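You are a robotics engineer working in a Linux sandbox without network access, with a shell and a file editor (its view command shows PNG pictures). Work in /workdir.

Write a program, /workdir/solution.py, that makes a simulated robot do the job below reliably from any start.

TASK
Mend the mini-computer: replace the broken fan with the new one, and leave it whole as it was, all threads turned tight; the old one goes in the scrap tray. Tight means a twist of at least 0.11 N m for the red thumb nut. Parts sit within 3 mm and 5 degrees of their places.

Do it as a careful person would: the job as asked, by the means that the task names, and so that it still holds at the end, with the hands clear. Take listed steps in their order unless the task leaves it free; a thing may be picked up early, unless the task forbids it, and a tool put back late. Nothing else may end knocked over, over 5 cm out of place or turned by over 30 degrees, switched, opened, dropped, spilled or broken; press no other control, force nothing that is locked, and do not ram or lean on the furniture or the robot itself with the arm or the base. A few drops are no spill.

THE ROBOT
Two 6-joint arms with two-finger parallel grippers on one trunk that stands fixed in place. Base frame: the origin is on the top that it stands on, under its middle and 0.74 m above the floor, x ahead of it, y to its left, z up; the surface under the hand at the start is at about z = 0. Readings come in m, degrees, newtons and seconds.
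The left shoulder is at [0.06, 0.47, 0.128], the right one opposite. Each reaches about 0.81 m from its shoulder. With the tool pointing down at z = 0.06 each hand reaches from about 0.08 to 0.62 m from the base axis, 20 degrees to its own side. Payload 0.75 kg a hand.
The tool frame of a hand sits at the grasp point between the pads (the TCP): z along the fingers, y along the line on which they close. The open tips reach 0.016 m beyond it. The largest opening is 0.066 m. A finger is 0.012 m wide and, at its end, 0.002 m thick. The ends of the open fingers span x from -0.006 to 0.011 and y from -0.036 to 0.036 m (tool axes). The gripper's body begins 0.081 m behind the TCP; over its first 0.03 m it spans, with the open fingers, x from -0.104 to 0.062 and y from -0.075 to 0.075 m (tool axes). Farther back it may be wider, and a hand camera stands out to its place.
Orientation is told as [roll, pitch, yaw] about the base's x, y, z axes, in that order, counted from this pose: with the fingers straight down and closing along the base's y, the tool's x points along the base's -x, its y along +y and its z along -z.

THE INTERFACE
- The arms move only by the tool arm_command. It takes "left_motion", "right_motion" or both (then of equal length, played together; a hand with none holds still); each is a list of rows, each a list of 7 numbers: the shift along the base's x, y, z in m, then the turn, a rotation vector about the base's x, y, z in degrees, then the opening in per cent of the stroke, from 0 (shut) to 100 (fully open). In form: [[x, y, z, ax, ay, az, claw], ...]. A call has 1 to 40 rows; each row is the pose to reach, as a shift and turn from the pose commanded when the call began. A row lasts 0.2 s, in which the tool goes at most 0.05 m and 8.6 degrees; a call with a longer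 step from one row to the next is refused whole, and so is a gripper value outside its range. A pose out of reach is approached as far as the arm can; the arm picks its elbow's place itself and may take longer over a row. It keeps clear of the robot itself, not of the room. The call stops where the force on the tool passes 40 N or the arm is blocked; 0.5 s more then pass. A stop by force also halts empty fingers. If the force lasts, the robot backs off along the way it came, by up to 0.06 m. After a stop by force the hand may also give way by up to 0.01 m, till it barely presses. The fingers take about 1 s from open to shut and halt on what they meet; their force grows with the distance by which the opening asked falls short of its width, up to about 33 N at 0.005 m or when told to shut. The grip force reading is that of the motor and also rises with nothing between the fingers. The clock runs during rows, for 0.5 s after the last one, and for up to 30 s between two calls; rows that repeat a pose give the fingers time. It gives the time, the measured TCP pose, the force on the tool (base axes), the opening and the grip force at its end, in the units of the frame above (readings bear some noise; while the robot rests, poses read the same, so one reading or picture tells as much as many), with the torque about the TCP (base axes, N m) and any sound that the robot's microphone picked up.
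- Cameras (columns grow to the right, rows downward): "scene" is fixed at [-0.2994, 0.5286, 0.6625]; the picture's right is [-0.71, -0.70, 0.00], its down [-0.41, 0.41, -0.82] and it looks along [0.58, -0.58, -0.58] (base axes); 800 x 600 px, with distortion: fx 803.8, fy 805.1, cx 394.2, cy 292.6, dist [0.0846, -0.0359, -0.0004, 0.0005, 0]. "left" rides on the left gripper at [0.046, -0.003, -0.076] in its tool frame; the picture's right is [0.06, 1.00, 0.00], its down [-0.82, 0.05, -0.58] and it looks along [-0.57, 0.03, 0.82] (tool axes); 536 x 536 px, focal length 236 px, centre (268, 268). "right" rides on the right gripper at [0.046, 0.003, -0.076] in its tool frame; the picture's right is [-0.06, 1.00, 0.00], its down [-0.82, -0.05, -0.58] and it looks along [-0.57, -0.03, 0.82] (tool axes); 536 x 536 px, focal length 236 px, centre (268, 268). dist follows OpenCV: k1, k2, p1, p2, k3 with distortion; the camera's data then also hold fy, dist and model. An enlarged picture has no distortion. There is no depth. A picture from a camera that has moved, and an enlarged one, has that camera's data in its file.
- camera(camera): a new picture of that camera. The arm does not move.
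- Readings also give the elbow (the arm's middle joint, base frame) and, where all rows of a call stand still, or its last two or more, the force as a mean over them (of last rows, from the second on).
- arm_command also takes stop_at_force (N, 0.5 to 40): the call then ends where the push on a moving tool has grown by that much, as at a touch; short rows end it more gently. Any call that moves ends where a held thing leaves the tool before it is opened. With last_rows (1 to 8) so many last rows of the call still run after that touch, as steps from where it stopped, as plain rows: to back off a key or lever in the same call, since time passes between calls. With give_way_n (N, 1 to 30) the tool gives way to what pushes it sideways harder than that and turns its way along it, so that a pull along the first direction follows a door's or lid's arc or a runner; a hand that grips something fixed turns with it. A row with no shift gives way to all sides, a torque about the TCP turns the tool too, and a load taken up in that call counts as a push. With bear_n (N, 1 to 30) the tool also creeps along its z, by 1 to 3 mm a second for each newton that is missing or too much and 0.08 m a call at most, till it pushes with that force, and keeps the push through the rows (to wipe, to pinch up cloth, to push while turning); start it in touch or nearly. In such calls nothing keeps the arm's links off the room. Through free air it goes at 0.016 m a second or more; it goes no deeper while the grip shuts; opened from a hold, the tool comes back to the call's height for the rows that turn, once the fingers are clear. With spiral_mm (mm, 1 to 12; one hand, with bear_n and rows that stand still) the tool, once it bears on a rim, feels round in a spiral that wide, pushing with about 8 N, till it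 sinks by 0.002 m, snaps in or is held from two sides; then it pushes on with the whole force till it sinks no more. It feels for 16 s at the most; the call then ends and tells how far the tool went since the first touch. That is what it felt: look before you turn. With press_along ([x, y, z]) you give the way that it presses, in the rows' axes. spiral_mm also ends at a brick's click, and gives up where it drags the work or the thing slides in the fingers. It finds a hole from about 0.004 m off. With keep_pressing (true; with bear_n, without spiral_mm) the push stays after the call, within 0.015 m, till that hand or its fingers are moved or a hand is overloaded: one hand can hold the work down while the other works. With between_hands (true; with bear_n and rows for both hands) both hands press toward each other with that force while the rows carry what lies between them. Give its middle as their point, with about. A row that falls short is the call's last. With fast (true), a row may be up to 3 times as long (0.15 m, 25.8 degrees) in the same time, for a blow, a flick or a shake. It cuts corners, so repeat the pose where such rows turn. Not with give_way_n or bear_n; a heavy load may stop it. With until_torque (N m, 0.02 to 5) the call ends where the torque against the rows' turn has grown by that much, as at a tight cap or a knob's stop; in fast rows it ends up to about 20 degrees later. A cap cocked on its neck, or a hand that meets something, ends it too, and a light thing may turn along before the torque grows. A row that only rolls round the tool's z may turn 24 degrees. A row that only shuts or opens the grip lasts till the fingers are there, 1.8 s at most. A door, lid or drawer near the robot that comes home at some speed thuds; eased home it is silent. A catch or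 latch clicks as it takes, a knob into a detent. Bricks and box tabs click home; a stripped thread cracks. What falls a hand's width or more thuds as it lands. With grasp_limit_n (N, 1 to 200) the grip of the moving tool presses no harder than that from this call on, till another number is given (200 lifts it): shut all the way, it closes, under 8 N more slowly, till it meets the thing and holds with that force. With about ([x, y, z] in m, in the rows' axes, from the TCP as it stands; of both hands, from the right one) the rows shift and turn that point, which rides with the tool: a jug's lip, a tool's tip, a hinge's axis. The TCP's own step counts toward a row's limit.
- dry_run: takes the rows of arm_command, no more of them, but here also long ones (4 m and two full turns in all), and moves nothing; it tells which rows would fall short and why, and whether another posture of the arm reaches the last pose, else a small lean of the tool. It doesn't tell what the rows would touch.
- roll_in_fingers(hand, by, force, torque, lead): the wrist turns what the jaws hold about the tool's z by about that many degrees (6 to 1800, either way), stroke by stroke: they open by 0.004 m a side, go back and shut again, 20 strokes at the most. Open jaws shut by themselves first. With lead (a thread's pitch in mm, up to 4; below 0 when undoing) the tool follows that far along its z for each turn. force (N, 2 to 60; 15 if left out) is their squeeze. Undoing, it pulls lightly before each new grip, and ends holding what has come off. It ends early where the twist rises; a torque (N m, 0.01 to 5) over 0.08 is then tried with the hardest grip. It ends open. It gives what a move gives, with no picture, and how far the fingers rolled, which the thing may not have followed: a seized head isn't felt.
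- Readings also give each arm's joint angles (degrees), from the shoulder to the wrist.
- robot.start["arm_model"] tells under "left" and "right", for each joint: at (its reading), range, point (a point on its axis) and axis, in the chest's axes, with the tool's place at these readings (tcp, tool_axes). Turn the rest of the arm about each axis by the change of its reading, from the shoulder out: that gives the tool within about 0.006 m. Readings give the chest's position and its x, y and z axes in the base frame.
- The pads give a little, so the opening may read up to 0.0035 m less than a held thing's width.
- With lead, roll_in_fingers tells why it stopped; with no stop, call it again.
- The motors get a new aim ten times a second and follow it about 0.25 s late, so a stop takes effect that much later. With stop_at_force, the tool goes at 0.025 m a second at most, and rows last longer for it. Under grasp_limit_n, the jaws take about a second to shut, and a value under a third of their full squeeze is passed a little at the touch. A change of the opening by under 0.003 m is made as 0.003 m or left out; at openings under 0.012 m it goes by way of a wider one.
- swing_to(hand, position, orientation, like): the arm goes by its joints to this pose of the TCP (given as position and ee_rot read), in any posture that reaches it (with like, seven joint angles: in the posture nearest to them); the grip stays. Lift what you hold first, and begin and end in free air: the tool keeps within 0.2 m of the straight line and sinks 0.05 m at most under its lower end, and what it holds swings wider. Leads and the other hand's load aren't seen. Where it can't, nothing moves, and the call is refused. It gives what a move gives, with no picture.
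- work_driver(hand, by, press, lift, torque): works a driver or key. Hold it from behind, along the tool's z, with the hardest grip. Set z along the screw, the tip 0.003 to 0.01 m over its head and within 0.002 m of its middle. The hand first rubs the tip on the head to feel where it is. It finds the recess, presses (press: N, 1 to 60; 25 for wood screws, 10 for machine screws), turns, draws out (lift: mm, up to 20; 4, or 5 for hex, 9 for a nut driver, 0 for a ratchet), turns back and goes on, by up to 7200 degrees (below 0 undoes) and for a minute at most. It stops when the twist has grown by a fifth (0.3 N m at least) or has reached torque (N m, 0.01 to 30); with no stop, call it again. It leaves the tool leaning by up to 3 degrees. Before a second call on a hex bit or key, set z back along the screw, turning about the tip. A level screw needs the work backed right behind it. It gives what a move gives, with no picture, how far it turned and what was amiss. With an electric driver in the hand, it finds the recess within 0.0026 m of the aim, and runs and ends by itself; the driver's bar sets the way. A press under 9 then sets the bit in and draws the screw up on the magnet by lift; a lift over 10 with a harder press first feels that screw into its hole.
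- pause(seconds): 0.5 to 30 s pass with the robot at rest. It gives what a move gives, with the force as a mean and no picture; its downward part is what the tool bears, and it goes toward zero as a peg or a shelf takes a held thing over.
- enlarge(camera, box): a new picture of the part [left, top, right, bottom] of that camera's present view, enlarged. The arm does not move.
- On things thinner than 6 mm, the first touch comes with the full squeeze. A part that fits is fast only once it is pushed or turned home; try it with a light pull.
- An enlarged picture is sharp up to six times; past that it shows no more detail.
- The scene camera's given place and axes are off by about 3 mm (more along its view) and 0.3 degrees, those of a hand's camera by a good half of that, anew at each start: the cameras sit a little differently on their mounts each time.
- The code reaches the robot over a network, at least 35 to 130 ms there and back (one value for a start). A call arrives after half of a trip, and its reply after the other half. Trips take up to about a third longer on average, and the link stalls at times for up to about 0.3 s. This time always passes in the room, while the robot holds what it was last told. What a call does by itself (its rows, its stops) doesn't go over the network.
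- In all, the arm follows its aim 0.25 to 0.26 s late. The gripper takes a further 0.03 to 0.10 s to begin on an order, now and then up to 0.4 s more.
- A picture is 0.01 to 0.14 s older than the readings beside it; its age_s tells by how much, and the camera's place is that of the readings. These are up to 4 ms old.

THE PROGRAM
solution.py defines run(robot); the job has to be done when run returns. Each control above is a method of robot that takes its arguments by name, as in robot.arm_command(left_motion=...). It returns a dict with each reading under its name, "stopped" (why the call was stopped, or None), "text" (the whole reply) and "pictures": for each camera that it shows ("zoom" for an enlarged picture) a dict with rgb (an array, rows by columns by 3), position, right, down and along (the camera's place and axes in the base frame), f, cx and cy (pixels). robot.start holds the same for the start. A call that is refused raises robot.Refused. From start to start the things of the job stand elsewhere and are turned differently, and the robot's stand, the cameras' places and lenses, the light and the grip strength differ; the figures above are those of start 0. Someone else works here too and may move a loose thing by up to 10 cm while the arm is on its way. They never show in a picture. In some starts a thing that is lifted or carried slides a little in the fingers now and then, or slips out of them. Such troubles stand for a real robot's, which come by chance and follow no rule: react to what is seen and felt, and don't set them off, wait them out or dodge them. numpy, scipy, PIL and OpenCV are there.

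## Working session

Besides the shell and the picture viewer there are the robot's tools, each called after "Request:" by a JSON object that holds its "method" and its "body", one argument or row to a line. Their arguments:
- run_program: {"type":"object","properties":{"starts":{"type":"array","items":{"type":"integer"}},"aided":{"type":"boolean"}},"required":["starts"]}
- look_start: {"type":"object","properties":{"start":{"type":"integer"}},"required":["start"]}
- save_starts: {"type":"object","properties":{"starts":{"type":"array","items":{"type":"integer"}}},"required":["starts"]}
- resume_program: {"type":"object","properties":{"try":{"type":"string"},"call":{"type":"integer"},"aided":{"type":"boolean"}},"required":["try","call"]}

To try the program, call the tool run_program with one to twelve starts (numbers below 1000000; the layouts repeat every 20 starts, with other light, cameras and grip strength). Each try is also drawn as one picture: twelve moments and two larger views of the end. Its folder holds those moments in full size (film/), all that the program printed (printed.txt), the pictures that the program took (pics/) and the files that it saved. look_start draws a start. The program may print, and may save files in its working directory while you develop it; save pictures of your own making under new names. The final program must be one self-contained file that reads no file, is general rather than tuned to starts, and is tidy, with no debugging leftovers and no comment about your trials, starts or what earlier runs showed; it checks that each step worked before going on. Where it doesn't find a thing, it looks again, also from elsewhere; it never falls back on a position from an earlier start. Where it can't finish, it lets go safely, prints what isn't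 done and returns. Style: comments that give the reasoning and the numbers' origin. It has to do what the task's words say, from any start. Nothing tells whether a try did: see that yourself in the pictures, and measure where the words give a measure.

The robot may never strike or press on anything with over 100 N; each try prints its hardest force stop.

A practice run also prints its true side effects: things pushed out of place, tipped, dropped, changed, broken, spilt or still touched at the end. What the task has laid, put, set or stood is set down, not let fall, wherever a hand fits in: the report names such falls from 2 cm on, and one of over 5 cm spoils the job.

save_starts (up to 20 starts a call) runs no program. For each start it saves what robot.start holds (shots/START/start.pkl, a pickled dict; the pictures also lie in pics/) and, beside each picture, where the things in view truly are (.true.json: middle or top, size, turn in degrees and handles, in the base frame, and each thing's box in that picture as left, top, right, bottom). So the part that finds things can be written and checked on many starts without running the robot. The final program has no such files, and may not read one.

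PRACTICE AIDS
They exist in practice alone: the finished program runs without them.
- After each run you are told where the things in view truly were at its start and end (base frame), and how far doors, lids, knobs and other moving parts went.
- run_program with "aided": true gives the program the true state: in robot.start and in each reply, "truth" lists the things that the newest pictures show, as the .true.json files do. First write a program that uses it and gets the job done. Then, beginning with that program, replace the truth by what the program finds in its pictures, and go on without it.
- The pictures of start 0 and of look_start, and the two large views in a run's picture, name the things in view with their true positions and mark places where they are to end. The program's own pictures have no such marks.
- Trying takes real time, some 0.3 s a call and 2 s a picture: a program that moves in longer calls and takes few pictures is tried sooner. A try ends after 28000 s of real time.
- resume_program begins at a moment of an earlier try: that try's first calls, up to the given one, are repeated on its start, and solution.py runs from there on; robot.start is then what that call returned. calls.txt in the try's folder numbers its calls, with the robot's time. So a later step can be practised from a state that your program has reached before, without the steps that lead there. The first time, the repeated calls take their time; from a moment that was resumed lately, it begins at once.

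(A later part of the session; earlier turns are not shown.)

```bash
cd /workdir; cat src/45_eye.py src/50_bench.py
```

```text
# The part of a hand camera's picture that holds the finger tips and what lies between them.
CLOSE_UP = [118, 30, 418, 330]
# The wrist is 0.2 m behind the TCP, and the arm is straight when it is 0.605 m from the shoulder.
WRIST, STRETCH = 0.2, 0.598
# So this is how far out an arm can work on the case with its fingers straight down.
REACH = 0.57
# The roll joint ends at 175 degrees.
ROLL = 165


class ArmError:
    """What was measured at one place: the tool's true height and tilt (about and across the arm's
    line) less the read ones, with the doubt in both."""

    def __init__(self, place, value, height_doubt, tilt_doubt):
        self.place, self.value = place, value
        self.height_doubt, self.tilt_doubt = height_doubt, tilt_doubt

    def way_to(self, T):
        """How far the TCP and the wrist have to go from this place to T."""
        change = T - self.place
        return norm([apart(self.place, T), 0.5 * change[2, 3], WRIST * norm(change[:3, 2])])


class Arm(Mover):
    """An arm that corrects its read pose by what its own camera sees.

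    The tool truly lies some millimetres and degrees from where it is read, by an error that
    changes little within one work place. Its sideways part cancels, because each thing is seen by
    the hand that takes it. Its height and tilt are measured on things that rest level."""

    def __init__(self, link, side):
        super().__init__(link, side)
        self.shoulder = pose(self.chain.point[0] * [1, 1, 0])
        self.home = flat(0.30, 0.9 * self.shoulder[1, 3], 0.25, 0) @ FINGERS_DOWN
        # grip is the load's pose in the tool frame.
        self.load, self.grip, self.grip_seen = None, np.eye(4), False
        self.error = ArmError(self.read, np.zeros(3), 4 * MM, 2.5)
        self.errors = [self.error]
        # The camera sits a little differently on its mount each time; the fingers show how.
        picture = link.reading["pictures"][side]
        told_mount = inv(self.read) @ View.told_pose(picture)
        fingers = refine(View(picture, told_mount), finger_edges(self.value("grip_width")),
                         np.eye(4), 6 * MM, [2 * MM] * 3 + [0.2] * 3)
        self.mount = inv(fingers.pose) @ told_mount

    def error_axes(self, T):
        """Turns an error's value into a step for moved."""
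        out = (T[:3, 3] - self.shoulder[:3, 3]) * [1, 1, 0] / apart(T, self.shoulder)
        return np.array([[*UP, 0, 0, 0], [0, 0, 0, *out], [0, 0, 0, *np.cross(UP, out)]]).T

    def corrected(self, T, sign=1):
        return moved(T, sign * self.error_axes(T) @ self.error.value)

    @property
    def tool(self):
        return self.corrected(self.read)

    def recall_error(self, T):
        self.error = min(self.errors, key=lambda error: error.way_to(T))

    def reaches(self, T, margin=0.0):
        return 0.2 < apart(T, self.shoulder) < REACH - margin

    def within(self, T, reach):
        """T, drawn in toward the shoulder if it lies beyond this reach."""
        inward = (self.shoulder - T)[:3, 3] * [1, 1, 0]
        return pose(inward * max(1 - reach / norm(inward), 0)) @ T

    def stretch(self, T):
        return norm(drawn_back(self.corrected(T, -1), WRIST)[:3, 3] - self.chain.point[1])

    def solve(self, T):
        """The joint angles for tool pose T, or None."""
        if self.stretch(T) > STRETCH:
            return None
        return self.chain.inverse(self.corrected(T, -1))

    def solve_leaning(self, T):
        """As solve, with the fingers leaning by as much as the arm's reach or its wrist calls for."""
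        for lean in sorted((*range(6), *range(6, 46, 3), *range(-45, 0, 5)), key=abs):
            q = self.solve(moved(T, -lean * self.error_axes(T)[:, 2]))
            if q is not None:
                # Near its end the roll joint falls short, rather than go round the other way.
                side = self.joints[5] if abs(self.joints[5]) > ROLL - 30 else q[5]
                return q if abs(q[5]) < ROLL + 6 else np.r_[q[:5], np.sign(side) * (ROLL + 6)]
        raise Mishap(f"a pose is out of the {self.side} arm's reach")

    def path(self, T, height=-np.inf):
        """Tool poses about 30 mm and 20 degrees apart on the way to T, with both ends at least at height."""
        here = self.tool
        start = self.joints if here[2, 3] >= height else self.solve_leaning(raised(here, height - here[2, 3]))
        end = self.solve_leaning(raised(T, max(height - T[2, 3], 0)))
        return [self.corrected(self.chain.forward(q))
                for q in np.linspace(start, end, 2 + int(apart(here, T) / 0.03 + abs(end - start).max() / 20))]

    def go(self, T, **options):
        return self.drive(self.solve_leaning(T), **options)

    def send(self, poses, **options):
        start = self.tool
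        reply = super().send(poses, **options)
        if self.load and self.value("grip_width") < 0.6 * self.load.width:
            # The arm stops a quarter of a second late, so the part lies back along its way.
            part, self.load = self.load, None
            back = (start - self.tool)[:3, 3]
            back *= min(1, 0.045 / (norm(back) + MM))
            part.lay(levelled(pose(back) @ self.tool @ self.grip, 0))
            raise Missing(part, "slipped out of the fingers")
        if reply["stopped"] and "until_torque" not in options:
            self.barred.append(poses[-1])
            raise Mishap(f"the {self.side} arm was stopped ({reply['stopped']})")
        return reply

    def settle(self, T, tolerance, lever=0.03, height=MM):
        """Go to T, anew till nothing within lever of the TCP is off sideways by over tolerance.
        Each try comes from behind, so that the joints' friction acts the same way each time.
        It ends early if the tool presses on something."""
        idle = self.value("ft_force")[2]
        for _ in range(6):
            if self.value("ft_force")[2] > max(idle, 0) + 12:
                break
            miss = gap(np.eye(4), inv(T) @ self.tool)
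            sideways = np.hypot(norm(miss[:2]), np.radians(miss[5]) * lever)
            if sideways < tolerance and abs(miss[2]) < height and norm(miss[3:]) < 1.2:
                break
            if miss[2] > -4 * MM:
                self.go(drawn_back(T, 6 * MM), step=0.01)
            self.go(T, step=0.01)

    def lower(self, T, above, below, up=UP):
        """Lower the tool in steps from above over T until it touches something, to below under T
        at the most. Gives how far over T it stands.

        The arm gives 1 mm for 2 to 6 N, so a touch shows as a shortfall or as a growing force. In
        free air the force reading wanders by up to 4 N."""
        idle = None
        for height in np.arange(above, -below - 2.9 * MM, -3 * MM):
            self.go(pose(height * up) @ T, free=False)
            over, push = (self.tool - T)[:3, 3] @ up, self.value("ft_force") @ up
            idle = push if idle is None else idle
            if over - height > 3.5 * MM or push - idle > (4 if over - height > 1.5 * MM else 10):
                break
        return over

    def view(self, box=None):
        """A picture from where the hand is, with the fingers marked as hiding the room."""
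        reply = (self.link.call("enlarge", camera=self.side, box=box) if box
                 else self.link.call("camera", camera=self.side))
        picture, = reply["pictures"].values()
        # The picture's own place is off by an error of its own, so the tool's pose is used instead.
        tool = self.tool
        view = View(picture, tool @ self.mount)
        # The pads sink into a load, which then hides them.
        for body in finger_bodies(max(self.load.width + MM if self.load else 0, self.value("grip_width"))):
            view.hide(apply(tool, body))
        if self.load:
            self.inspect_load(view, tool)
        return view

    def hide_in(self, view):
        """Mark the arm, whose links are 50 mm thick, as hiding the room from the scene camera."""
        joints, cube = self.chain.frames(self.joints)[2], np.mgrid[-1:2:2, -1:2:2, -1:2:2].reshape(3, -1).T
        for a, b in zip(joints[1:], joints[2:]):
            view.hide(np.vstack([a + 0.025 * cube, b + 0.025 * cube]))
        view.hide(apply(self.tool, HAND_POINTS * [0.7, 0.7, 1]))

    def inspect_load(self, view, tool):
        """Measure how the load sits in the fingers, and mark it as hiding the room."""
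        shape, fits = self.load.shape, []
        for slack in (1, 4, 10):
            doubt = [min(slack, 5) * MM] * 3 + [0.7 * slack] * 3
            fits.append(locate(view, shape, tool @ self.grip, np.array(doubt)))
            # The duct's round edges alone match by up to 0.7, however far it has turned.
            if fits[-1].match > max(shape.sure, 0.73):
                break
        # A wider search has to do clearly better, since it has more to go wrong on.
        fit = fits[np.argmax([fit.match * 0.87 ** i for i, fit in enumerate(fits)])]
        self.grip_seen = fit.match > 0.65 * shape.sure
        if self.grip_seen:
            self.grip = inv(tool) @ fit.pose
        view.hide(apply(tool @ self.grip, shape.body))

    def doubt(self, T, shift, turn):
        """The doubt in a thing at T as this hand sees it. The error changes by about 1 mm and
        0.3 degrees for each 50 mm that the hand has gone since it was measured."""
        way = self.error.way_to(self.read)
        tilt = np.hypot(self.error.tilt_doubt, 6 * way)
        height = norm([self.error.height_doubt, 0.02 * way, np.radians(tilt) * apart(T, self.read)])
        return np.array([shift, shift, height, tilt, tilt, turn])

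    def level_by(self, view, fit, height, tilt=True):
        """Correct the arm's error and the view so that the fitted thing lies at its height and,
        with tilt, level. Gives the thing's pose."""
        tool, spread = view.pose @ inv(self.mount), np.sqrt(np.diag(fit.spread))
        step = np.r_[0, 0, 0, np.degrees(np.cross(fit.pose[:3, 2], UP)) * tilt]
        step[2] = height - (moved(tool, step) @ inv(tool) @ fit.pose)[2, 3]
        view.pose = moved(tool, step) @ self.mount
        tilt_doubt = max(*spread[3:5], 0.3) if tilt else self.doubt(tool, 0, 0)[3]
        height_doubt = max(spread[2], 0.5 * MM, np.radians(tilt_doubt) * apart(tool, fit.pose))
        value = self.error.value + step @ self.error_axes(tool)
        self.error = ArmError(tool, value, height_doubt, tilt_doubt)
        self.errors = [e for e in self.errors if e.way_to(tool) > 0.04] + [self.error]
        return levelled(moved(tool, step) @ inv(tool) @ fit.pose, height)


# ---------------------------------------------------------------- the things

class Missing(Mishap):
    """A thing isn't where it was thought to be."""

    def __init__(self, thing, what="isn't where it was"):
        super().__init__(f"the {thing.name} {what}")
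        thing.lost = True


class Thing:
    """A thing that lies on the bench, or on another thing with which it then moves. It is askew
    when it lies at a slant or on something where it doesn't belong."""

    def __init__(self, name, shape):
        self.name, self.shape = name, shape
        # Till it is found, it counts as lying off the bench.
        self.lay(pose((2, 0, 0)))
        self.lost, self.was_seen, self.searches = True, False, 0

    @property
    def pose(self):
        return self.on.pose @ self.local if self.on else self.local

    def lay(self, local, on=None, askew=False):
        self.local, self.on, self.askew = local, on, askew
        self.lost, self.was_seen = False, True

    def seen_at(self, T):
        if self.on:
            self.on.seen_at(T @ inv(self.local))
        else:
            self.lay(T)

    def relief(self, points, margin):
        """Its height at these points, or 0 beside it. It is taken as wider by margin."""
        T, blocks = self.pose, self.shape.blocks
        if self.askew:
            cloud = apply(T, self.shape.cloud)
            low, high = cloud.min(0), cloud.max(0)
            T, blocks = pose((low + high) / 2 * [1, 1, 0]), np.array([[0, 0, *(high - low)[:2] / 2, high[2]]])
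        off = abs(apply(inv(T), points)[..., None, :2] - blocks[:, :2])
        return ((off < blocks[:, 2:4] + margin).all(-1) * (T[2, 3] + blocks[:, 4])).max(-1)


class Part(Thing):
    """A thing that is taken. Sizes are given in mm.

    shapes tell how it looks: the first when it lies level, the others when it has fallen.
    holds give the width between the pads, the finger tips' height and how far off its middle it can
    be taken; the last is for when it lies upside down. entry is how far over its seat it first
    meets the case, and thread how far it is screwed down from that seat."""

    def __init__(self, name, shapes, holds, seat, entry, thread=0.0):
        self.shapes, self.holds = shapes, np.array(holds) * MM
        super().__init__(name, shapes[0])
        self.seat, self.entry, self.thread = pose(np.array(seat) * MM), entry * MM, thread
        # Whether it was found to be snapped in or screwed tight.
        self.fast = False
        # The tool poses in which it couldn't be taken since it was last in a hand.
        self.failures = []

    def lay(self, local, on=None, askew=False):
        super().lay(local, on, askew)
        self.flipped = tilt_of(local) > 120
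        # A nut that stands upright looks the same wherever that is.
        self.shape = self.shapes[1 if askew and (self.shape.period or tilt_of(local) > 15) else 0]
        self.width, self.tips, self.play = self.holds[-1 if self.flipped else 0]

    @property
    def opening(self):
        """The fingers' opening on their way to it; there is less room round a fallen part."""
        return min(self.width + (12 if self.askew else 18) * MM, STROKE)

    def grounded(self, T):
        """The pose, turned as T, in which it touches the ground with its middle over the origin."""
        body = apply(T, self.shape.body)
        return pose(-np.r_[body.mean(0)[:2], body[:, 2].min()]) @ T

    def grasp(self, yaw, lean=0, aside=0):
        """The tool's pose in the part's frame, leaning about the line on which the fingers close.
        The pads' middle is 2.5 mm from the TCP, but a nut that is turned has to sit on the roll axis.
        Leaning fingers stay higher, to clear the ground, and reach past a nut's widest place."""
        ahead = 2.5 * MM if self.shape.period or lean else 0.3 * MM
        sin = np.sin(np.radians(lean))
        past, rise = (0, 2.5 * MM) if self.shape.period else (3.5 * MM, 4 * MM)
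        face = raised(UPSIDE_DOWN, self.shape.top) if self.flipped else np.eye(4)
        return (face @ flat(0, 0, self.tips + rise * abs(sin), yaw)
                @ pose((aside - past * sin, 0, 0), (0, lean, 0)) @ FINGERS_DOWN @ pose((-ahead, 0, -TIPS)))

    def grasps(self, square):
        """The grasps with their costs, the plainest first. The hand's camera looks along the
        fingers at 27 degrees, so it would lose sight of the part at a greater negative lean."""
        # With its corner toward the hand's camera, the lid leaves two sides of the case in view.
        yaws = np.arange(0, 360, 90 if self.shape.period else 45) + 45 * (self.shape is LID_SHAPE)
        leans = [0] if square else [0, 15, -15, 30, -30, 42, 55, 70, 85, 105]
        asides = {0} if square else {0, self.play, -self.play}
        return sorted(((abs(lean) / 45 + abs(aside) / 0.02, self.grasp(yaw, lean, aside))
                       for yaw in yaws for lean in leans for aside in asides), key=lambda pair: pair[0])


# ---------------------------------------------------------------- the bench, and getting about on it

# The bench top in front of the robot, as a grid of cells.
CELL = 5 * MM
CELLS = np.mgrid[-20:150, -125:126, 0:1][..., 0].transpose(1, 2, 0) * CELL
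# An awkwardness that rules a pose out.
IMPOSSIBLE = 15
# With the TCP this high, the hand clears all that stands within its reach.
CRUISE = 0.19


def at_cells(grid, points):
    i = np.round((points[..., :2] - CELLS[0, 0, :2]) / CELL).astype(int)
    return grid[np.clip(i[..., 0], 0, grid.shape[0] - 1), np.clip(i[..., 1], 0, grid.shape[1] - 1)]


def depth_in(area):
    """How far each cell lies inside an area of cells; it is negative outside."""
    inside, outside = (cv2.distanceTransform(np.uint8(cells), cv2.DIST_L2, 5) for cells in (area, ~area))
    return (inside - outside) * CELL


def cells_from(arm, offset=0):
    return norm(CELLS + offset - arm.shoulder[:3, 3], axis=-1)


class Bench:
    """Where the things are, where there is room, and how a hand gets from place to place."""

    def __init__(self, robot):
        self.link = Link(robot)
        self.arms = [Arm(self.link, side) for side in ("left", "right")]
        self.case, self.tray = Thing("case", CASE_SHAPE), Thing("scrap tray", TRAY_SHAPE)
        # The lid is taken by the round boss in its middle, and the duct by the ring on its square foot.
        self.lid = Part("lid", [LID_SHAPE] * 2, [(56, 6.5, 0)], (0, 0, 42), 11)
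        self.duct = Part("air duct", [DUCT_SHAPE, FALLEN_DUCT_SHAPE], [(47.4, 8, 0), (55, 7, 12)], (0, 0, 32), 4)
        # The finger tips stay 7 mm up a fan, since its seat in the case has a rim.
        fan = [(50, 7, 12), (50, 5, 12)], (0, 0, 24), 3.5
        self.old_fan = Part("broken fan", OLD_FAN_SHAPES, *fan)
        self.new_fan = Part("new fan", NEW_FAN_SHAPES, *fan)
        # A nut's seat is where it rests loose on its thread's start.
        self.nuts = [Part("thumb nut", [NUT_SHAPE, *FALLEN_NUT_SHAPES], [(17.5, 2.5, 0)],
                          (*stud, 50), 3, THREAD) for stud in STUDS]
        for part in (self.lid, self.duct, self.old_fan):
            part.lay(part.seat, self.case)
        for nut in self.nuts:
            nut.lay(raised(nut.seat, -THREAD), self.case)
        self.things = [self.case, self.tray, self.lid, self.duct, self.old_fan, self.new_fan, *self.nuts]
        # The cells that were bare at the last survey, and those that were ever seen bare.
        self.bare, self.ever_bare = np.zeros((2, *CELLS.shape[:2]), bool)
        # How deep each cell lies within what is neither bare nor part of the job.
        self.strange = np.ones(CELLS.shape[:2])

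    def ground(self, points, margin, but=None):
        """The height of the known things at these points, without one and what lies on it."""
        loads = [arm.load for arm in self.arms]
        return np.max([thing.relief(points, margin) for thing in self.things
                       if thing not in loads and not (but and but in (thing, thing.on))], axis=0)

    def clutter(self, points):
        """The height that other things may have at these points. Only their footprint is known, so
        they are taken to rise steeply from 25 mm outside it to the height of a standing leaflet."""
        return np.clip(2.5 * (at_cells(self.strange, points) + 0.025), 0, 0.27)

    def spare_room(self, thing, yaw):
        """For each cell, the room that would be left round a thing put there at this yaw."""
        own_place = (thing.relief(CELLS, 0.025) > 0) & (self.ground(CELLS, 0.025, thing) == 0)
        # The trunk stands at the origin, and a hand needs room beside it.
        free = (self.bare | own_place) & (self.ground(CELLS, 0, thing) == 0) & (norm(CELLS, axis=-1) > 0.085)
        under = np.mgrid[-1:1:5j, -1:1:5j, 0:1].reshape(3, -1).T * thing.shape.body.max(0)
        return at_cells(depth_in(free), CELLS[:, :, None] + apply(spun(yaw), under)).min(-1) - 0.012

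    def spot(self, part, giver, taker):
        """A free place near a part, where giver can set it down and taker work on it, or None."""
        yaw, small = yaw_of(self.case.pose), part is not self.lid
        spare = self.spare_room(part, yaw)
        # The fingers stand out beyond a small part, by up to 28 mm.
        cost = (norm(CELLS - part.pose[:3, 3] * [1, 1, 0], axis=-1)
                - 3 * np.minimum(spare, 0.025 + 0.016 * small) - small * 20 * np.minimum(spare, 0.016))
        cost[spare <= 0] = np.inf
        # A hand that leans gets farther, but what is seated in the case has to be taken squarely.
        for arm, farthest in ((giver, REACH + 0.07 * (not part.on)), (taker, REACH - 0.01)):
            reach = cells_from(arm)
            cost += 2 * np.maximum(reach - 0.48, 0) + 20 * np.maximum(reach - REACH + 0.028, 0)
            cost[(reach < 0.24) | (reach > farthest)] = np.inf
        if giver is taker is self.arms[0]:
            # What both arms reach stays free for handing things over.
            cost += 2 * np.maximum(REACH + part.shape.radius + 0.03 - cells_from(self.arms[1]), 0)
        return flat(*CELLS.reshape(-1, 3)[cost.argmin()], yaw) if cost.min() < np.inf else None

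    def awkwardness(self, arm, T, part, limit=IMPOSSIBLE):
        """How much a tool pose, with the fingers open round a part, crowds the things about it and
        the arm's own limits. Up to about 1 it is comfortable; from limit on it isn't worked out."""
        fingers, hand = apply(T, finger_points(part.opening)), apply(T, HAND_POINTS)
        links = np.linspace(arm.shoulder[:3, 3], drawn_back(T, WRIST)[:3, 3], 25)
        # The arm has to keep clear of the trunk, which rises from the origin.
        cost = ((tilt_of(T @ FINGERS_DOWN) / 45) ** 2 + (max(arm.stretch(T) - 0.572, 0) / 0.015) ** 2
                + max(0, *((self.clutter(at) - at[:, 2]).max() for at in (fingers, hand))) / 0.04
                + max(0.06 - norm(hand[:, :2], axis=1).min(), 0) / 0.01
                + max(0.065 - norm(links[:, :2], axis=1).min(), 0) / 0.002
                + 6 * any(norm(gap(T, bar) / np.repeat([0.06, 20], 3)) < 1 for bar in arm.barred))
        if cost < limit:
            cost += max((self.ground(hand, 0.02, part) - hand[:, 2]).max() + 0.01, 0) / 0.003
        for margin, weight in ((0, 3), (2 * MM, 1.5), (5 * MM, 0.5)):
            if cost < limit:
                depth = (self.ground(fingers, margin, part) - fingers[:, 2]).max()
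                cost += weight * np.clip(depth / (4 * MM), 0, 1.5)
        q = arm.solve(T) if cost < limit else None
        if q is None or abs(q[5]) > ROLL - 5:
            return np.inf
        # A joint near the end of its use leaves no room to draw back, or swings far for a small move.
        strain = max(q[2] - 150, 0) / 4 + max(abs(q[3]) - 100, 0) / 15 + max(35 - q[4], 0) / 5
        # An upper arm that leans far back puts the elbow out beyond the bench, where there may be a wall.
        strain += max(-28 - q[1], 0) / 3
        return cost + 0.3 * (q[5] / ROLL) ** 2 + strain ** 2

    def in_sight(self, arm, T, part):
        """Whether a hand's camera sees a part's middle past the other things on its way to T."""
        line = np.linspace(apply(part.pose, part.shape.body.mean(0)), (drawn_back(T, 0.03) @ arm.mount)[:3, 3], 25)
        return (self.ground(line[2:], 2 * MM, part) < line[2:, 2]).all()

    def safe_height(self, arm, T):
        """How high the TCP has to go to T, so that the hand and its load pass 14 mm over all."""
        points = [finger_points(arm.value("grip_width")), HAND_POINTS]
        points = np.vstack(points + ([apply(arm.grip, arm.load.shape.cloud)] if arm.load else []))
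        height = 0.0
        for tool in arm.path(T):
            at = apply(tool, points)
            under = np.maximum(self.ground(at, 0.03), self.clutter(at))
            height = min(max(height, tool[2, 3] + (under - at[:, 2]).max() + 0.014), CRUISE)
        # The TCP dips on the way if a leaning hand swings through the upright.
        return height + max(0, *(height - tool[2, 3] for tool in arm.path(T, height)))

    def travel(self, arm, T):
        """Take the tool to T over the things on the way, but no higher than they call for."""
        here = arm.tool
        if apart(here, T) > 0.015 or norm(gap(here, T)[3:]) > 10:
            low = self.safe_height(arm, T)
            if here[2, 3] < low:
                arm.go(raised(here, low - here[2, 3]))
            arm.get_in_step()
            if max(here[2, 3], T[2, 3]) > CRUISE + 0.02:
                # The long way from or to home is kept high from end to end.
                end = arm.within(here if T is arm.home else T, 0.48)
                arm.go(raised(end, CRUISE - end[2, 3]))
            arm.recall_error(T)
            if T[2, 3] < low:
                arm.go(raised(T, low - T[2, 3]))
        arm.go(T)

    def go_home(self, arm):
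        if arm.joints[2] < 16 and arm.tool[2, 3] > 0.15:
            arm.bend_elbow()
        if norm(gap(arm.tool, arm.home)[:3]) > 0.03:
            self.travel(arm, arm.home)

    def clear_for(self, arm):
        """Only one arm works at a time; the other waits at home."""
        for other in self.arms:
            if other is not arm:
                self.go_home(other)

    def arm_for(self, *places):
        """The first arm that reaches all these places with its fingers straight down, or None."""
        for margin in (0.025, 0):
            for arm in self.arms:
                if all(arm.reaches(T, margin) for T in places):
                    return arm
        return None

    def nearest_arm(self, T):
        return min(self.arms, key=lambda arm: apart(arm.shoulder, T))
```

```bash
cd /workdir; cat src/60_handling.py
```

```text
# ---------------------------------------------------------------- taking and placing parts

# How far to the side, in the tool's frame, the lid is held to look past it at the case.
PEEK = 0.05
# The parts go in from about 1.2 mm off. If two tries fail, the aim itself is off, and is varied by that much.
NUDGES = np.array([(0, 0, 0), (0, 0, 0), (1, 0, 0), (-1, 0, 0), (0, 1, 0), (0, -1, 0)]) * 1.2 * MM


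class Handling(Sight):
    """Takes parts and sets them down."""

    def turned(self, part, T):
        """The poses in which a part may lie at T. The lid and the duct keep the way they face."""
        step = 360 if part in (self.lid, self.duct) else part.shape.period or 15
        return [T @ spun(yaw) for yaw in range(0, 360, step)]

    def lying_at(self, part, spot):
        """The ways to set a part down at a spot, the best first. So near the bench a hand can turn
        by only about 100 degrees. A part that is far from level may therefore have to be let go at
        a slant from which it tips on to its foot, or on to its side, to be taken again."""
        yaws = (0, 90, -90, 180) if part is self.lid else (0, 45, -45, 90, -90, 135, -135, 180)
        slants, goals = (20, 112) if part in self.nuts else (20, 45, 68) + (90,) * (part is not self.duct), []
        for slant in [0] + [slant for slant in slants if slant < tilt_of(part.pose) - 10]:
            for spin in range(0, 360, 360 if not slant else 90 if part.shape.period else 45):
                T = part.grounded(pose(turn=(slant, 0, 0)) @ spun(spin))
                goals += [spot @ spun(yaw) @ T for yaw in yaws]
        if 60 < tilt_of(part.pose) < 120:
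            # If no hand can lean toward its top, a part on its side is first moved and turned so that one can.
            as_it_lies = [spot @ spun(yaw) @ part.grounded(part.pose) for yaw in range(0, 360, 15)]
            goals += sorted(as_it_lies, key=lambda T: min(self.awkwardness(
                self.nearest_arm(spot), T @ part.grasp(yaw, 55), part) for yaw in range(0, 360, 45)))[:6]
        return goals

    def fuss(self, part, goal):
        """The cost of the work that is left if a part is set down at goal."""
        turn = abs(wrap(yaw_of(goal) - yaw_of(self.case.pose))) * (part in (self.lid, self.duct))
        return tilt_of(goal) / 20 + turn / 180

    def easiest(self, arm, part, grasp, goals, limit=IMPOSSIBLE):
        """The least cost with which this grasp sets a part down at one of the goals, and that goal."""
        best = limit, goals[0]
        for goal in goals:
            cost, T = self.fuss(part, goal), goal @ grasp
            if part is self.lid and goal[2, 3] > 0.04 and not part.on:
                cost += (max(arm.stretch(raised(T, 0.025) @ pose((-PEEK, 0, 0))) - 0.58, 0) / 0.005) ** 2
            if part in self.nuts and goal[2, 3] > 0.04:
                # Only the grille tells the height at a corner of the lid, so the camera has to be on that side.
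                cost += 8 * (1 - (inv(T) @ self.case.pose)[0, 3] / norm(part.seat[:2, 3]))
            cost += self.awkwardness(arm, T, part, best[0] - cost)
            if cost < best[0]:
                best = cost, goal
        return best

    def best_grasp(self, arm, part, goals, square):
        """The least cost of taking a part to one of the goals, and the grasp for it."""
        best = IMPOSSIBLE, None
        for cost, grasp in part.grasps(square):
            if part.askew:
                cost += 3 * sum(norm(gap(T, part.pose @ grasp)[3:]) < 35 for T in part.failures)
            if cost < best[0]:
                cost += self.awkwardness(arm, part.pose @ grasp, part, best[0] - cost)
            if cost < best[0] and not part.on:
                cost += 4 * (not self.in_sight(arm, part.pose @ grasp, part))
            if cost < best[0]:
                limit = best[0] - cost
                rest = self.easiest(arm, part, grasp, goals, limit)[0]
                if rest < limit:
                    best = cost + rest, grasp
        return best

    def choose(self, part, goals_of, square):
        """The least cost of taking a part to a goal, and the arm for it. goals_of holds each arm's goals."""
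        return min(((self.best_grasp(arm, part, goals, square)[0] + 0.5 * self.arms.index(arm), arm)
                    for arm, goals in goals_of.items()), key=lambda pair: pair[0], default=(np.inf, None))

    def approach(self, arm, part, grasp_for):
        """Bring the open fingers over a part till it is seen where it was expected."""
        self.clear_for(arm)
        arm.set_fingers(part.opening)
        for _ in range(4):
            grasp = grasp_for()
            if grasp is None:
                break
            expected = part.pose @ grasp
            if part.on is self.case:
                self.overlook(arm, expected)
            else:
                self.travel(arm, drawn_back(expected, 0.05))
                self.look(arm, part, 8 * MM)
            change, expected = gap(expected, part.pose @ grasp), part.pose @ grasp
            if norm(change[:3]) < 0.025 and norm(change[3:]) < 12:
                arm.go(drawn_back(expected, 0.02))
                self.look(arm, part, 4 * MM, part if part in self.nuts else None)
                change = gap(expected, part.pose @ grasp)
                if norm(change[:3]) < 0.012 and norm(change[3:]) < 12:
                    return grasp
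        raise Mishap(f"the {arm.side} hand can't get at the {part.name}")

    def shut_on(self, arm, part):
        """The pads give, so the opening reads up to 3.5 mm less than the part's width. A fallen
        part may be caught at a wider place."""
        widest = part.holds[:, 0].max() if part.askew else part.width
        if not part.width - 4.5 * MM < arm.set_fingers(0) < widest + 2.5 * MM:
            arm.set_fingers(part.opening)
            raise Missing(part.on or part, "isn't between the fingers")

    def grip(self, arm, part, goals, square):
        grasp = self.approach(arm, part, lambda: self.best_grasp(arm, part, goals, square)[1])
        T = part.pose @ grasp
        arm.settle(drawn_back(T, 0.014), 2 * MM, height=3 * MM)
        if not part.askew:
            arm.settle(T, 2 * MM)
        elif arm.lower(T, 9 * MM, MM, -T[:3, 2]) > 4 * MM:
            raise Missing(part, "lies where the fingers don't fit")
        arm.relax()
        self.shut_on(arm, part)

    def lift(self, arm, part):
        """Lift a gripped part off, and make sure that the case stays behind."""
        arm.load, arm.grip = part, inv(arm.tool) @ part.pose
        arm.grip[1, 3] = 0
        start, was_in_place = arm.tool, self.misfit(part, part.pose) < 3
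        part.lay(part.pose, askew=part.askew)
        part.fast = False
        arm.go(raised(start, 0.008), step=3 * MM, free=False)
        arm.go(raised(start, 0.02), step=0.01)
        view = arm.view()
        if was_in_place and part is not self.lid:
            mark = self.landmark(self.case)
            stayed, came = (locate(view, mark.shape, raised(mark.pose, dz), [3 * MM, 3 * MM, 3 * MM, 2, 2, 3])
                            for dz in (0, 0.012))
            fit = came if came.match > 1.15 * stayed.match else stayed
            rise = (fit.pose @ inv(mark.pose) @ part.pose - part.pose)[2, 3]
            # A nut that is still caught tips the case, whose weight then holds the soft arm back.
            caught = part in self.nuts and arm.value("ft_force")[2] < -8 and arm.tool[2, 3] < start[2, 3] + 0.013
            if caught or rise > 0.011 and fit.match > mark.shape.sure:
                arm.go(start, step=3 * MM, free=False)
                part.lay(raised(part.seat, -part.thread / 4), self.case)
                self.let_go(arm)
                raise Mishap(f"the {part.name} didn't come off")

    def take(self, arm, part, goals, square):
        try:
            self.grip(arm, part, goals, square)
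        except Mishap:
            part.failures = part.failures[-3:] + [arm.tool]
            raise
        part.failures = []
        self.lift(arm, part)

    def let_go(self, arm):
        """Ease the push, open the fingers and draw them back clear of the part. The aim stays a
        little low, for a joint whose sag is misjudged would lift the part again."""
        arm.load = None
        arm.relax(sink=3 * MM)
        if arm.opening == 0:
            arm.set_fingers(arm.value("grip_width") + 16 * MM)
        arm.go(drawn_back(arm.tool, 0.03), step=0.01)

    def set_down(self, arm, goals):
        """Set the load down on the level ground at the easiest of the goals, and let go."""
        part = arm.load
        cost, goal = self.easiest(arm, part, inv(arm.grip), goals)
        if cost >= IMPOSSIBLE:
            # It sits otherwise in the fingers than was planned, so it goes down the way it hangs.
            goals = [goals[0] @ spun(yaw) @ part.grounded(arm.tool @ arm.grip) for yaw in range(0, 360, 30)]
            cost, goal = self.easiest(arm, part, inv(arm.grip), goals, 2 * IMPOSSIBLE)
            if cost >= 2 * IMPOSSIBLE:
                raise Mishap(f"the {part.name} can't be set down there")
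        self.travel(arm, raised(goal, 0.02) @ inv(arm.grip))
        arm.view()
        T = goal @ inv(arm.grip)
        doubt = min(3 * arm.doubt(T, 0, 0)[2], 9 * MM)
        arm.go(raised(T, doubt + 4 * MM), step=0.01)
        if arm.lower(T, doubt + MM, doubt + 9 * MM) > 13 * MM:
            arm.go(raised(T, 0.03))
            self.bare &= norm(CELLS - goal[:3, 3], axis=-1) > part.shape.radius
            raise Mishap(f"something lies where the {part.name} was to go")
        T = arm.tool @ arm.grip
        slanted = tilt_of(goal) > 1
        part.lay(T if slanted else levelled(T, goal[2, 3]), askew=slanted)
        self.let_go(arm)
        if not slanted:
            self.look(arm, part, 4 * MM)
        elif not self.hunt(part, part.pose):
            raise Missing(part)

    def put_aside(self, part, takers=()):
        """Set a part on a free spot, if possible within reach of one of the takers."""
        self.survey()
        goals_of = {}
        for arm in self.arms:
            taker = arm if arm in takers or not takers or part.flipped else takers[0]
            for spot in (self.spot(part, arm, taker), self.spot(part, arm, arm)):
                if spot is not None:
                    goals_of.setdefault(arm, self.lying_at(part, spot))
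        cost, arm = self.choose(part, goals_of, bool(part.on))
        if cost >= IMPOSSIBLE:
            raise Missing(part.on or part, "lies where no hand can take it")
        self.take(arm, part, goals_of[arm], bool(part.on))
        self.set_down(arm, goals_of[arm])

    def make_ready(self, part, goal, seated):
        """Move a part till one arm can take it straight to the goal, and give that arm. If it is
        to be seated there, it has to lie flat and be taken squarely."""
        takers = [arm for arm in self.arms if arm.reaches(goal)] or [self.nearest_arm(goal)]
        for tries in range(5):
            if not (seated and part.askew):
                goals_of = {arm: self.turned(part, goal) for arm in (takers if seated else self.arms)}
                cost, arm = self.choose(part, goals_of, seated or bool(part.on))
                # The more often it couldn't be taken where it lies, the sooner it is moved first.
                if cost < (IMPOSSIBLE if tries else 5 - 2 * len(part.failures)):
                    return arm
            self.put_aside(part, takers)
        raise Mishap(f"the {part.name} can't be taken to its place")

    def shift_case(self, by):
        self.case.local = pose(by * [1, 1, 0]) @ self.case.local

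    def slide_case(self, goal):
        """Slide the case by the boss on its lid; it is too heavy for a hand to lift."""
        goals = [goal @ self.lid.seat]
        cost, arm = self.choose(self.lid, {arm: goals for arm in self.arms}, False)
        if cost >= IMPOSSIBLE:
            raise Mishap("the case is out of reach")
        self.grip(arm, self.lid, goals, False)
        held, lead = inv(self.case.pose) @ arm.tool, np.zeros(6)
        for _ in range(4):
            # The drag holds the soft arm back, so the aim leads by what is still missing.
            arm.go(moved(goal @ held, lead), step=5 * MM, free=False)
            short = gap(arm.tool, goal @ held) * [1, 1, 0, 0, 0, 1]
            lead += short
            if norm(short[:2]) < 3 * MM and abs(short[5]) < 3:
                break
        self.case.seen_at(levelled(arm.tool @ inv(held), 0))
        self.let_go(arm)
        self.look(arm, self.case, 4 * MM)

    def aim(self, arm, tool_at):
        """Measure where the load's seat is from close by. tool_at gives the tool's pose that puts
        the load some height over the seat."""
        part = arm.load
        if part is self.lid:
            # The lid hides the case. It is looked past from two places to one side, and what the
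            # distance does to the result is reckoned back to no distance.
            seen = []
            for aside, shift in ((PEEK, 5 * MM), (PEEK / 2, 1.5 * MM)):
                self.travel(arm, tool_at(part.entry + 4 * MM) @ pose((-aside, 0, 0)))
                self.look(arm, self.case, shift)
                seen.append(self.case.pose[:3, 3])
            self.shift_case(seen[1] - seen[0])
        elif part in self.nuts:
            # The lid has play on the studs, so the stud itself is sought, just above the held nut.
            self.look(arm, self.case, 4 * MM)
            arm.settle(tool_at(0.032), 2 * MM, height=2 * MM)
            stud, view = raised(self.case.pose @ part.seat, -THREAD), arm.view(CLOSE_UP)
            fit, sure = max(((locate(view, shape, stud, [MM, MM, 0.1 * MM, 0.1, 0.1, 0.1]), shape.sure)
                             for shape in STUD_SHAPES), key=lambda pair: pair[0].worth() / pair[1] ** 2)
            if fit.shown > 0.4:
                if fit.match < 0.6 * sure:
                    raise Missing(self.case)
                self.shift_case(fit.pose[:3, 3] - stud[:3, 3])
        else:
            arm.settle(tool_at(part.entry + 6 * MM), 2 * MM, height=2 * MM)
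            self.look(arm, self.case)
        if not arm.grip_seen:
            raise Mishap(f"the {part.name} sits badly in the fingers")

    def height_over_seat(self, arm):
        """How far the load is over its seat, by a picture that shows both. Depth is what one
        picture tells worst, so the grip as it was measured before counts half."""
        before = arm.grip
        if arm.load is not self.lid:
            self.look(arm, self.case)
        return (inv(self.case.pose @ arm.load.seat) @ arm.tool @ (before + arm.grip) / 2)[2, 3]

    def enter(self, arm):
        """Lower the load into its seat in the case. Gives the tool's pose with the load seated."""
        part = arm.load
        goals = self.turned(part, self.case.pose @ part.seat)
        seat = inv(self.case.pose) @ self.easiest(arm, part, inv(arm.grip), goals)[1]

        def tool_at(height):
            return raised(self.case.pose @ seat, height) @ inv(arm.grip)

        if part is not self.lid:
            self.travel(arm, tool_at(0.032 if part in self.nuts else 0.04))
            self.look(arm, self.case, 6 * MM)
        for nudge in NUDGES:
            self.aim(arm, tool_at)
            self.shift_case(nudge)
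            arm.go(tool_at(part.entry + 8 * MM), step=0.01)
            arm.settle(tool_at(part.entry + 2 * MM), 0.6 * MM, part.shape.radius, 1.5 * MM)
            arm.lower(tool_at(0), part.entry - MM, 5 * MM)
            self.shift_case(-nudge)
            if -3 * MM < self.height_over_seat(arm) < 0.6 * part.entry:
                return tool_at(0)
            arm.go(tool_at(part.entry + 6 * MM), step=3 * MM, free=False)
        raise Mishap(f"the {part.name} doesn't go into its place")
```

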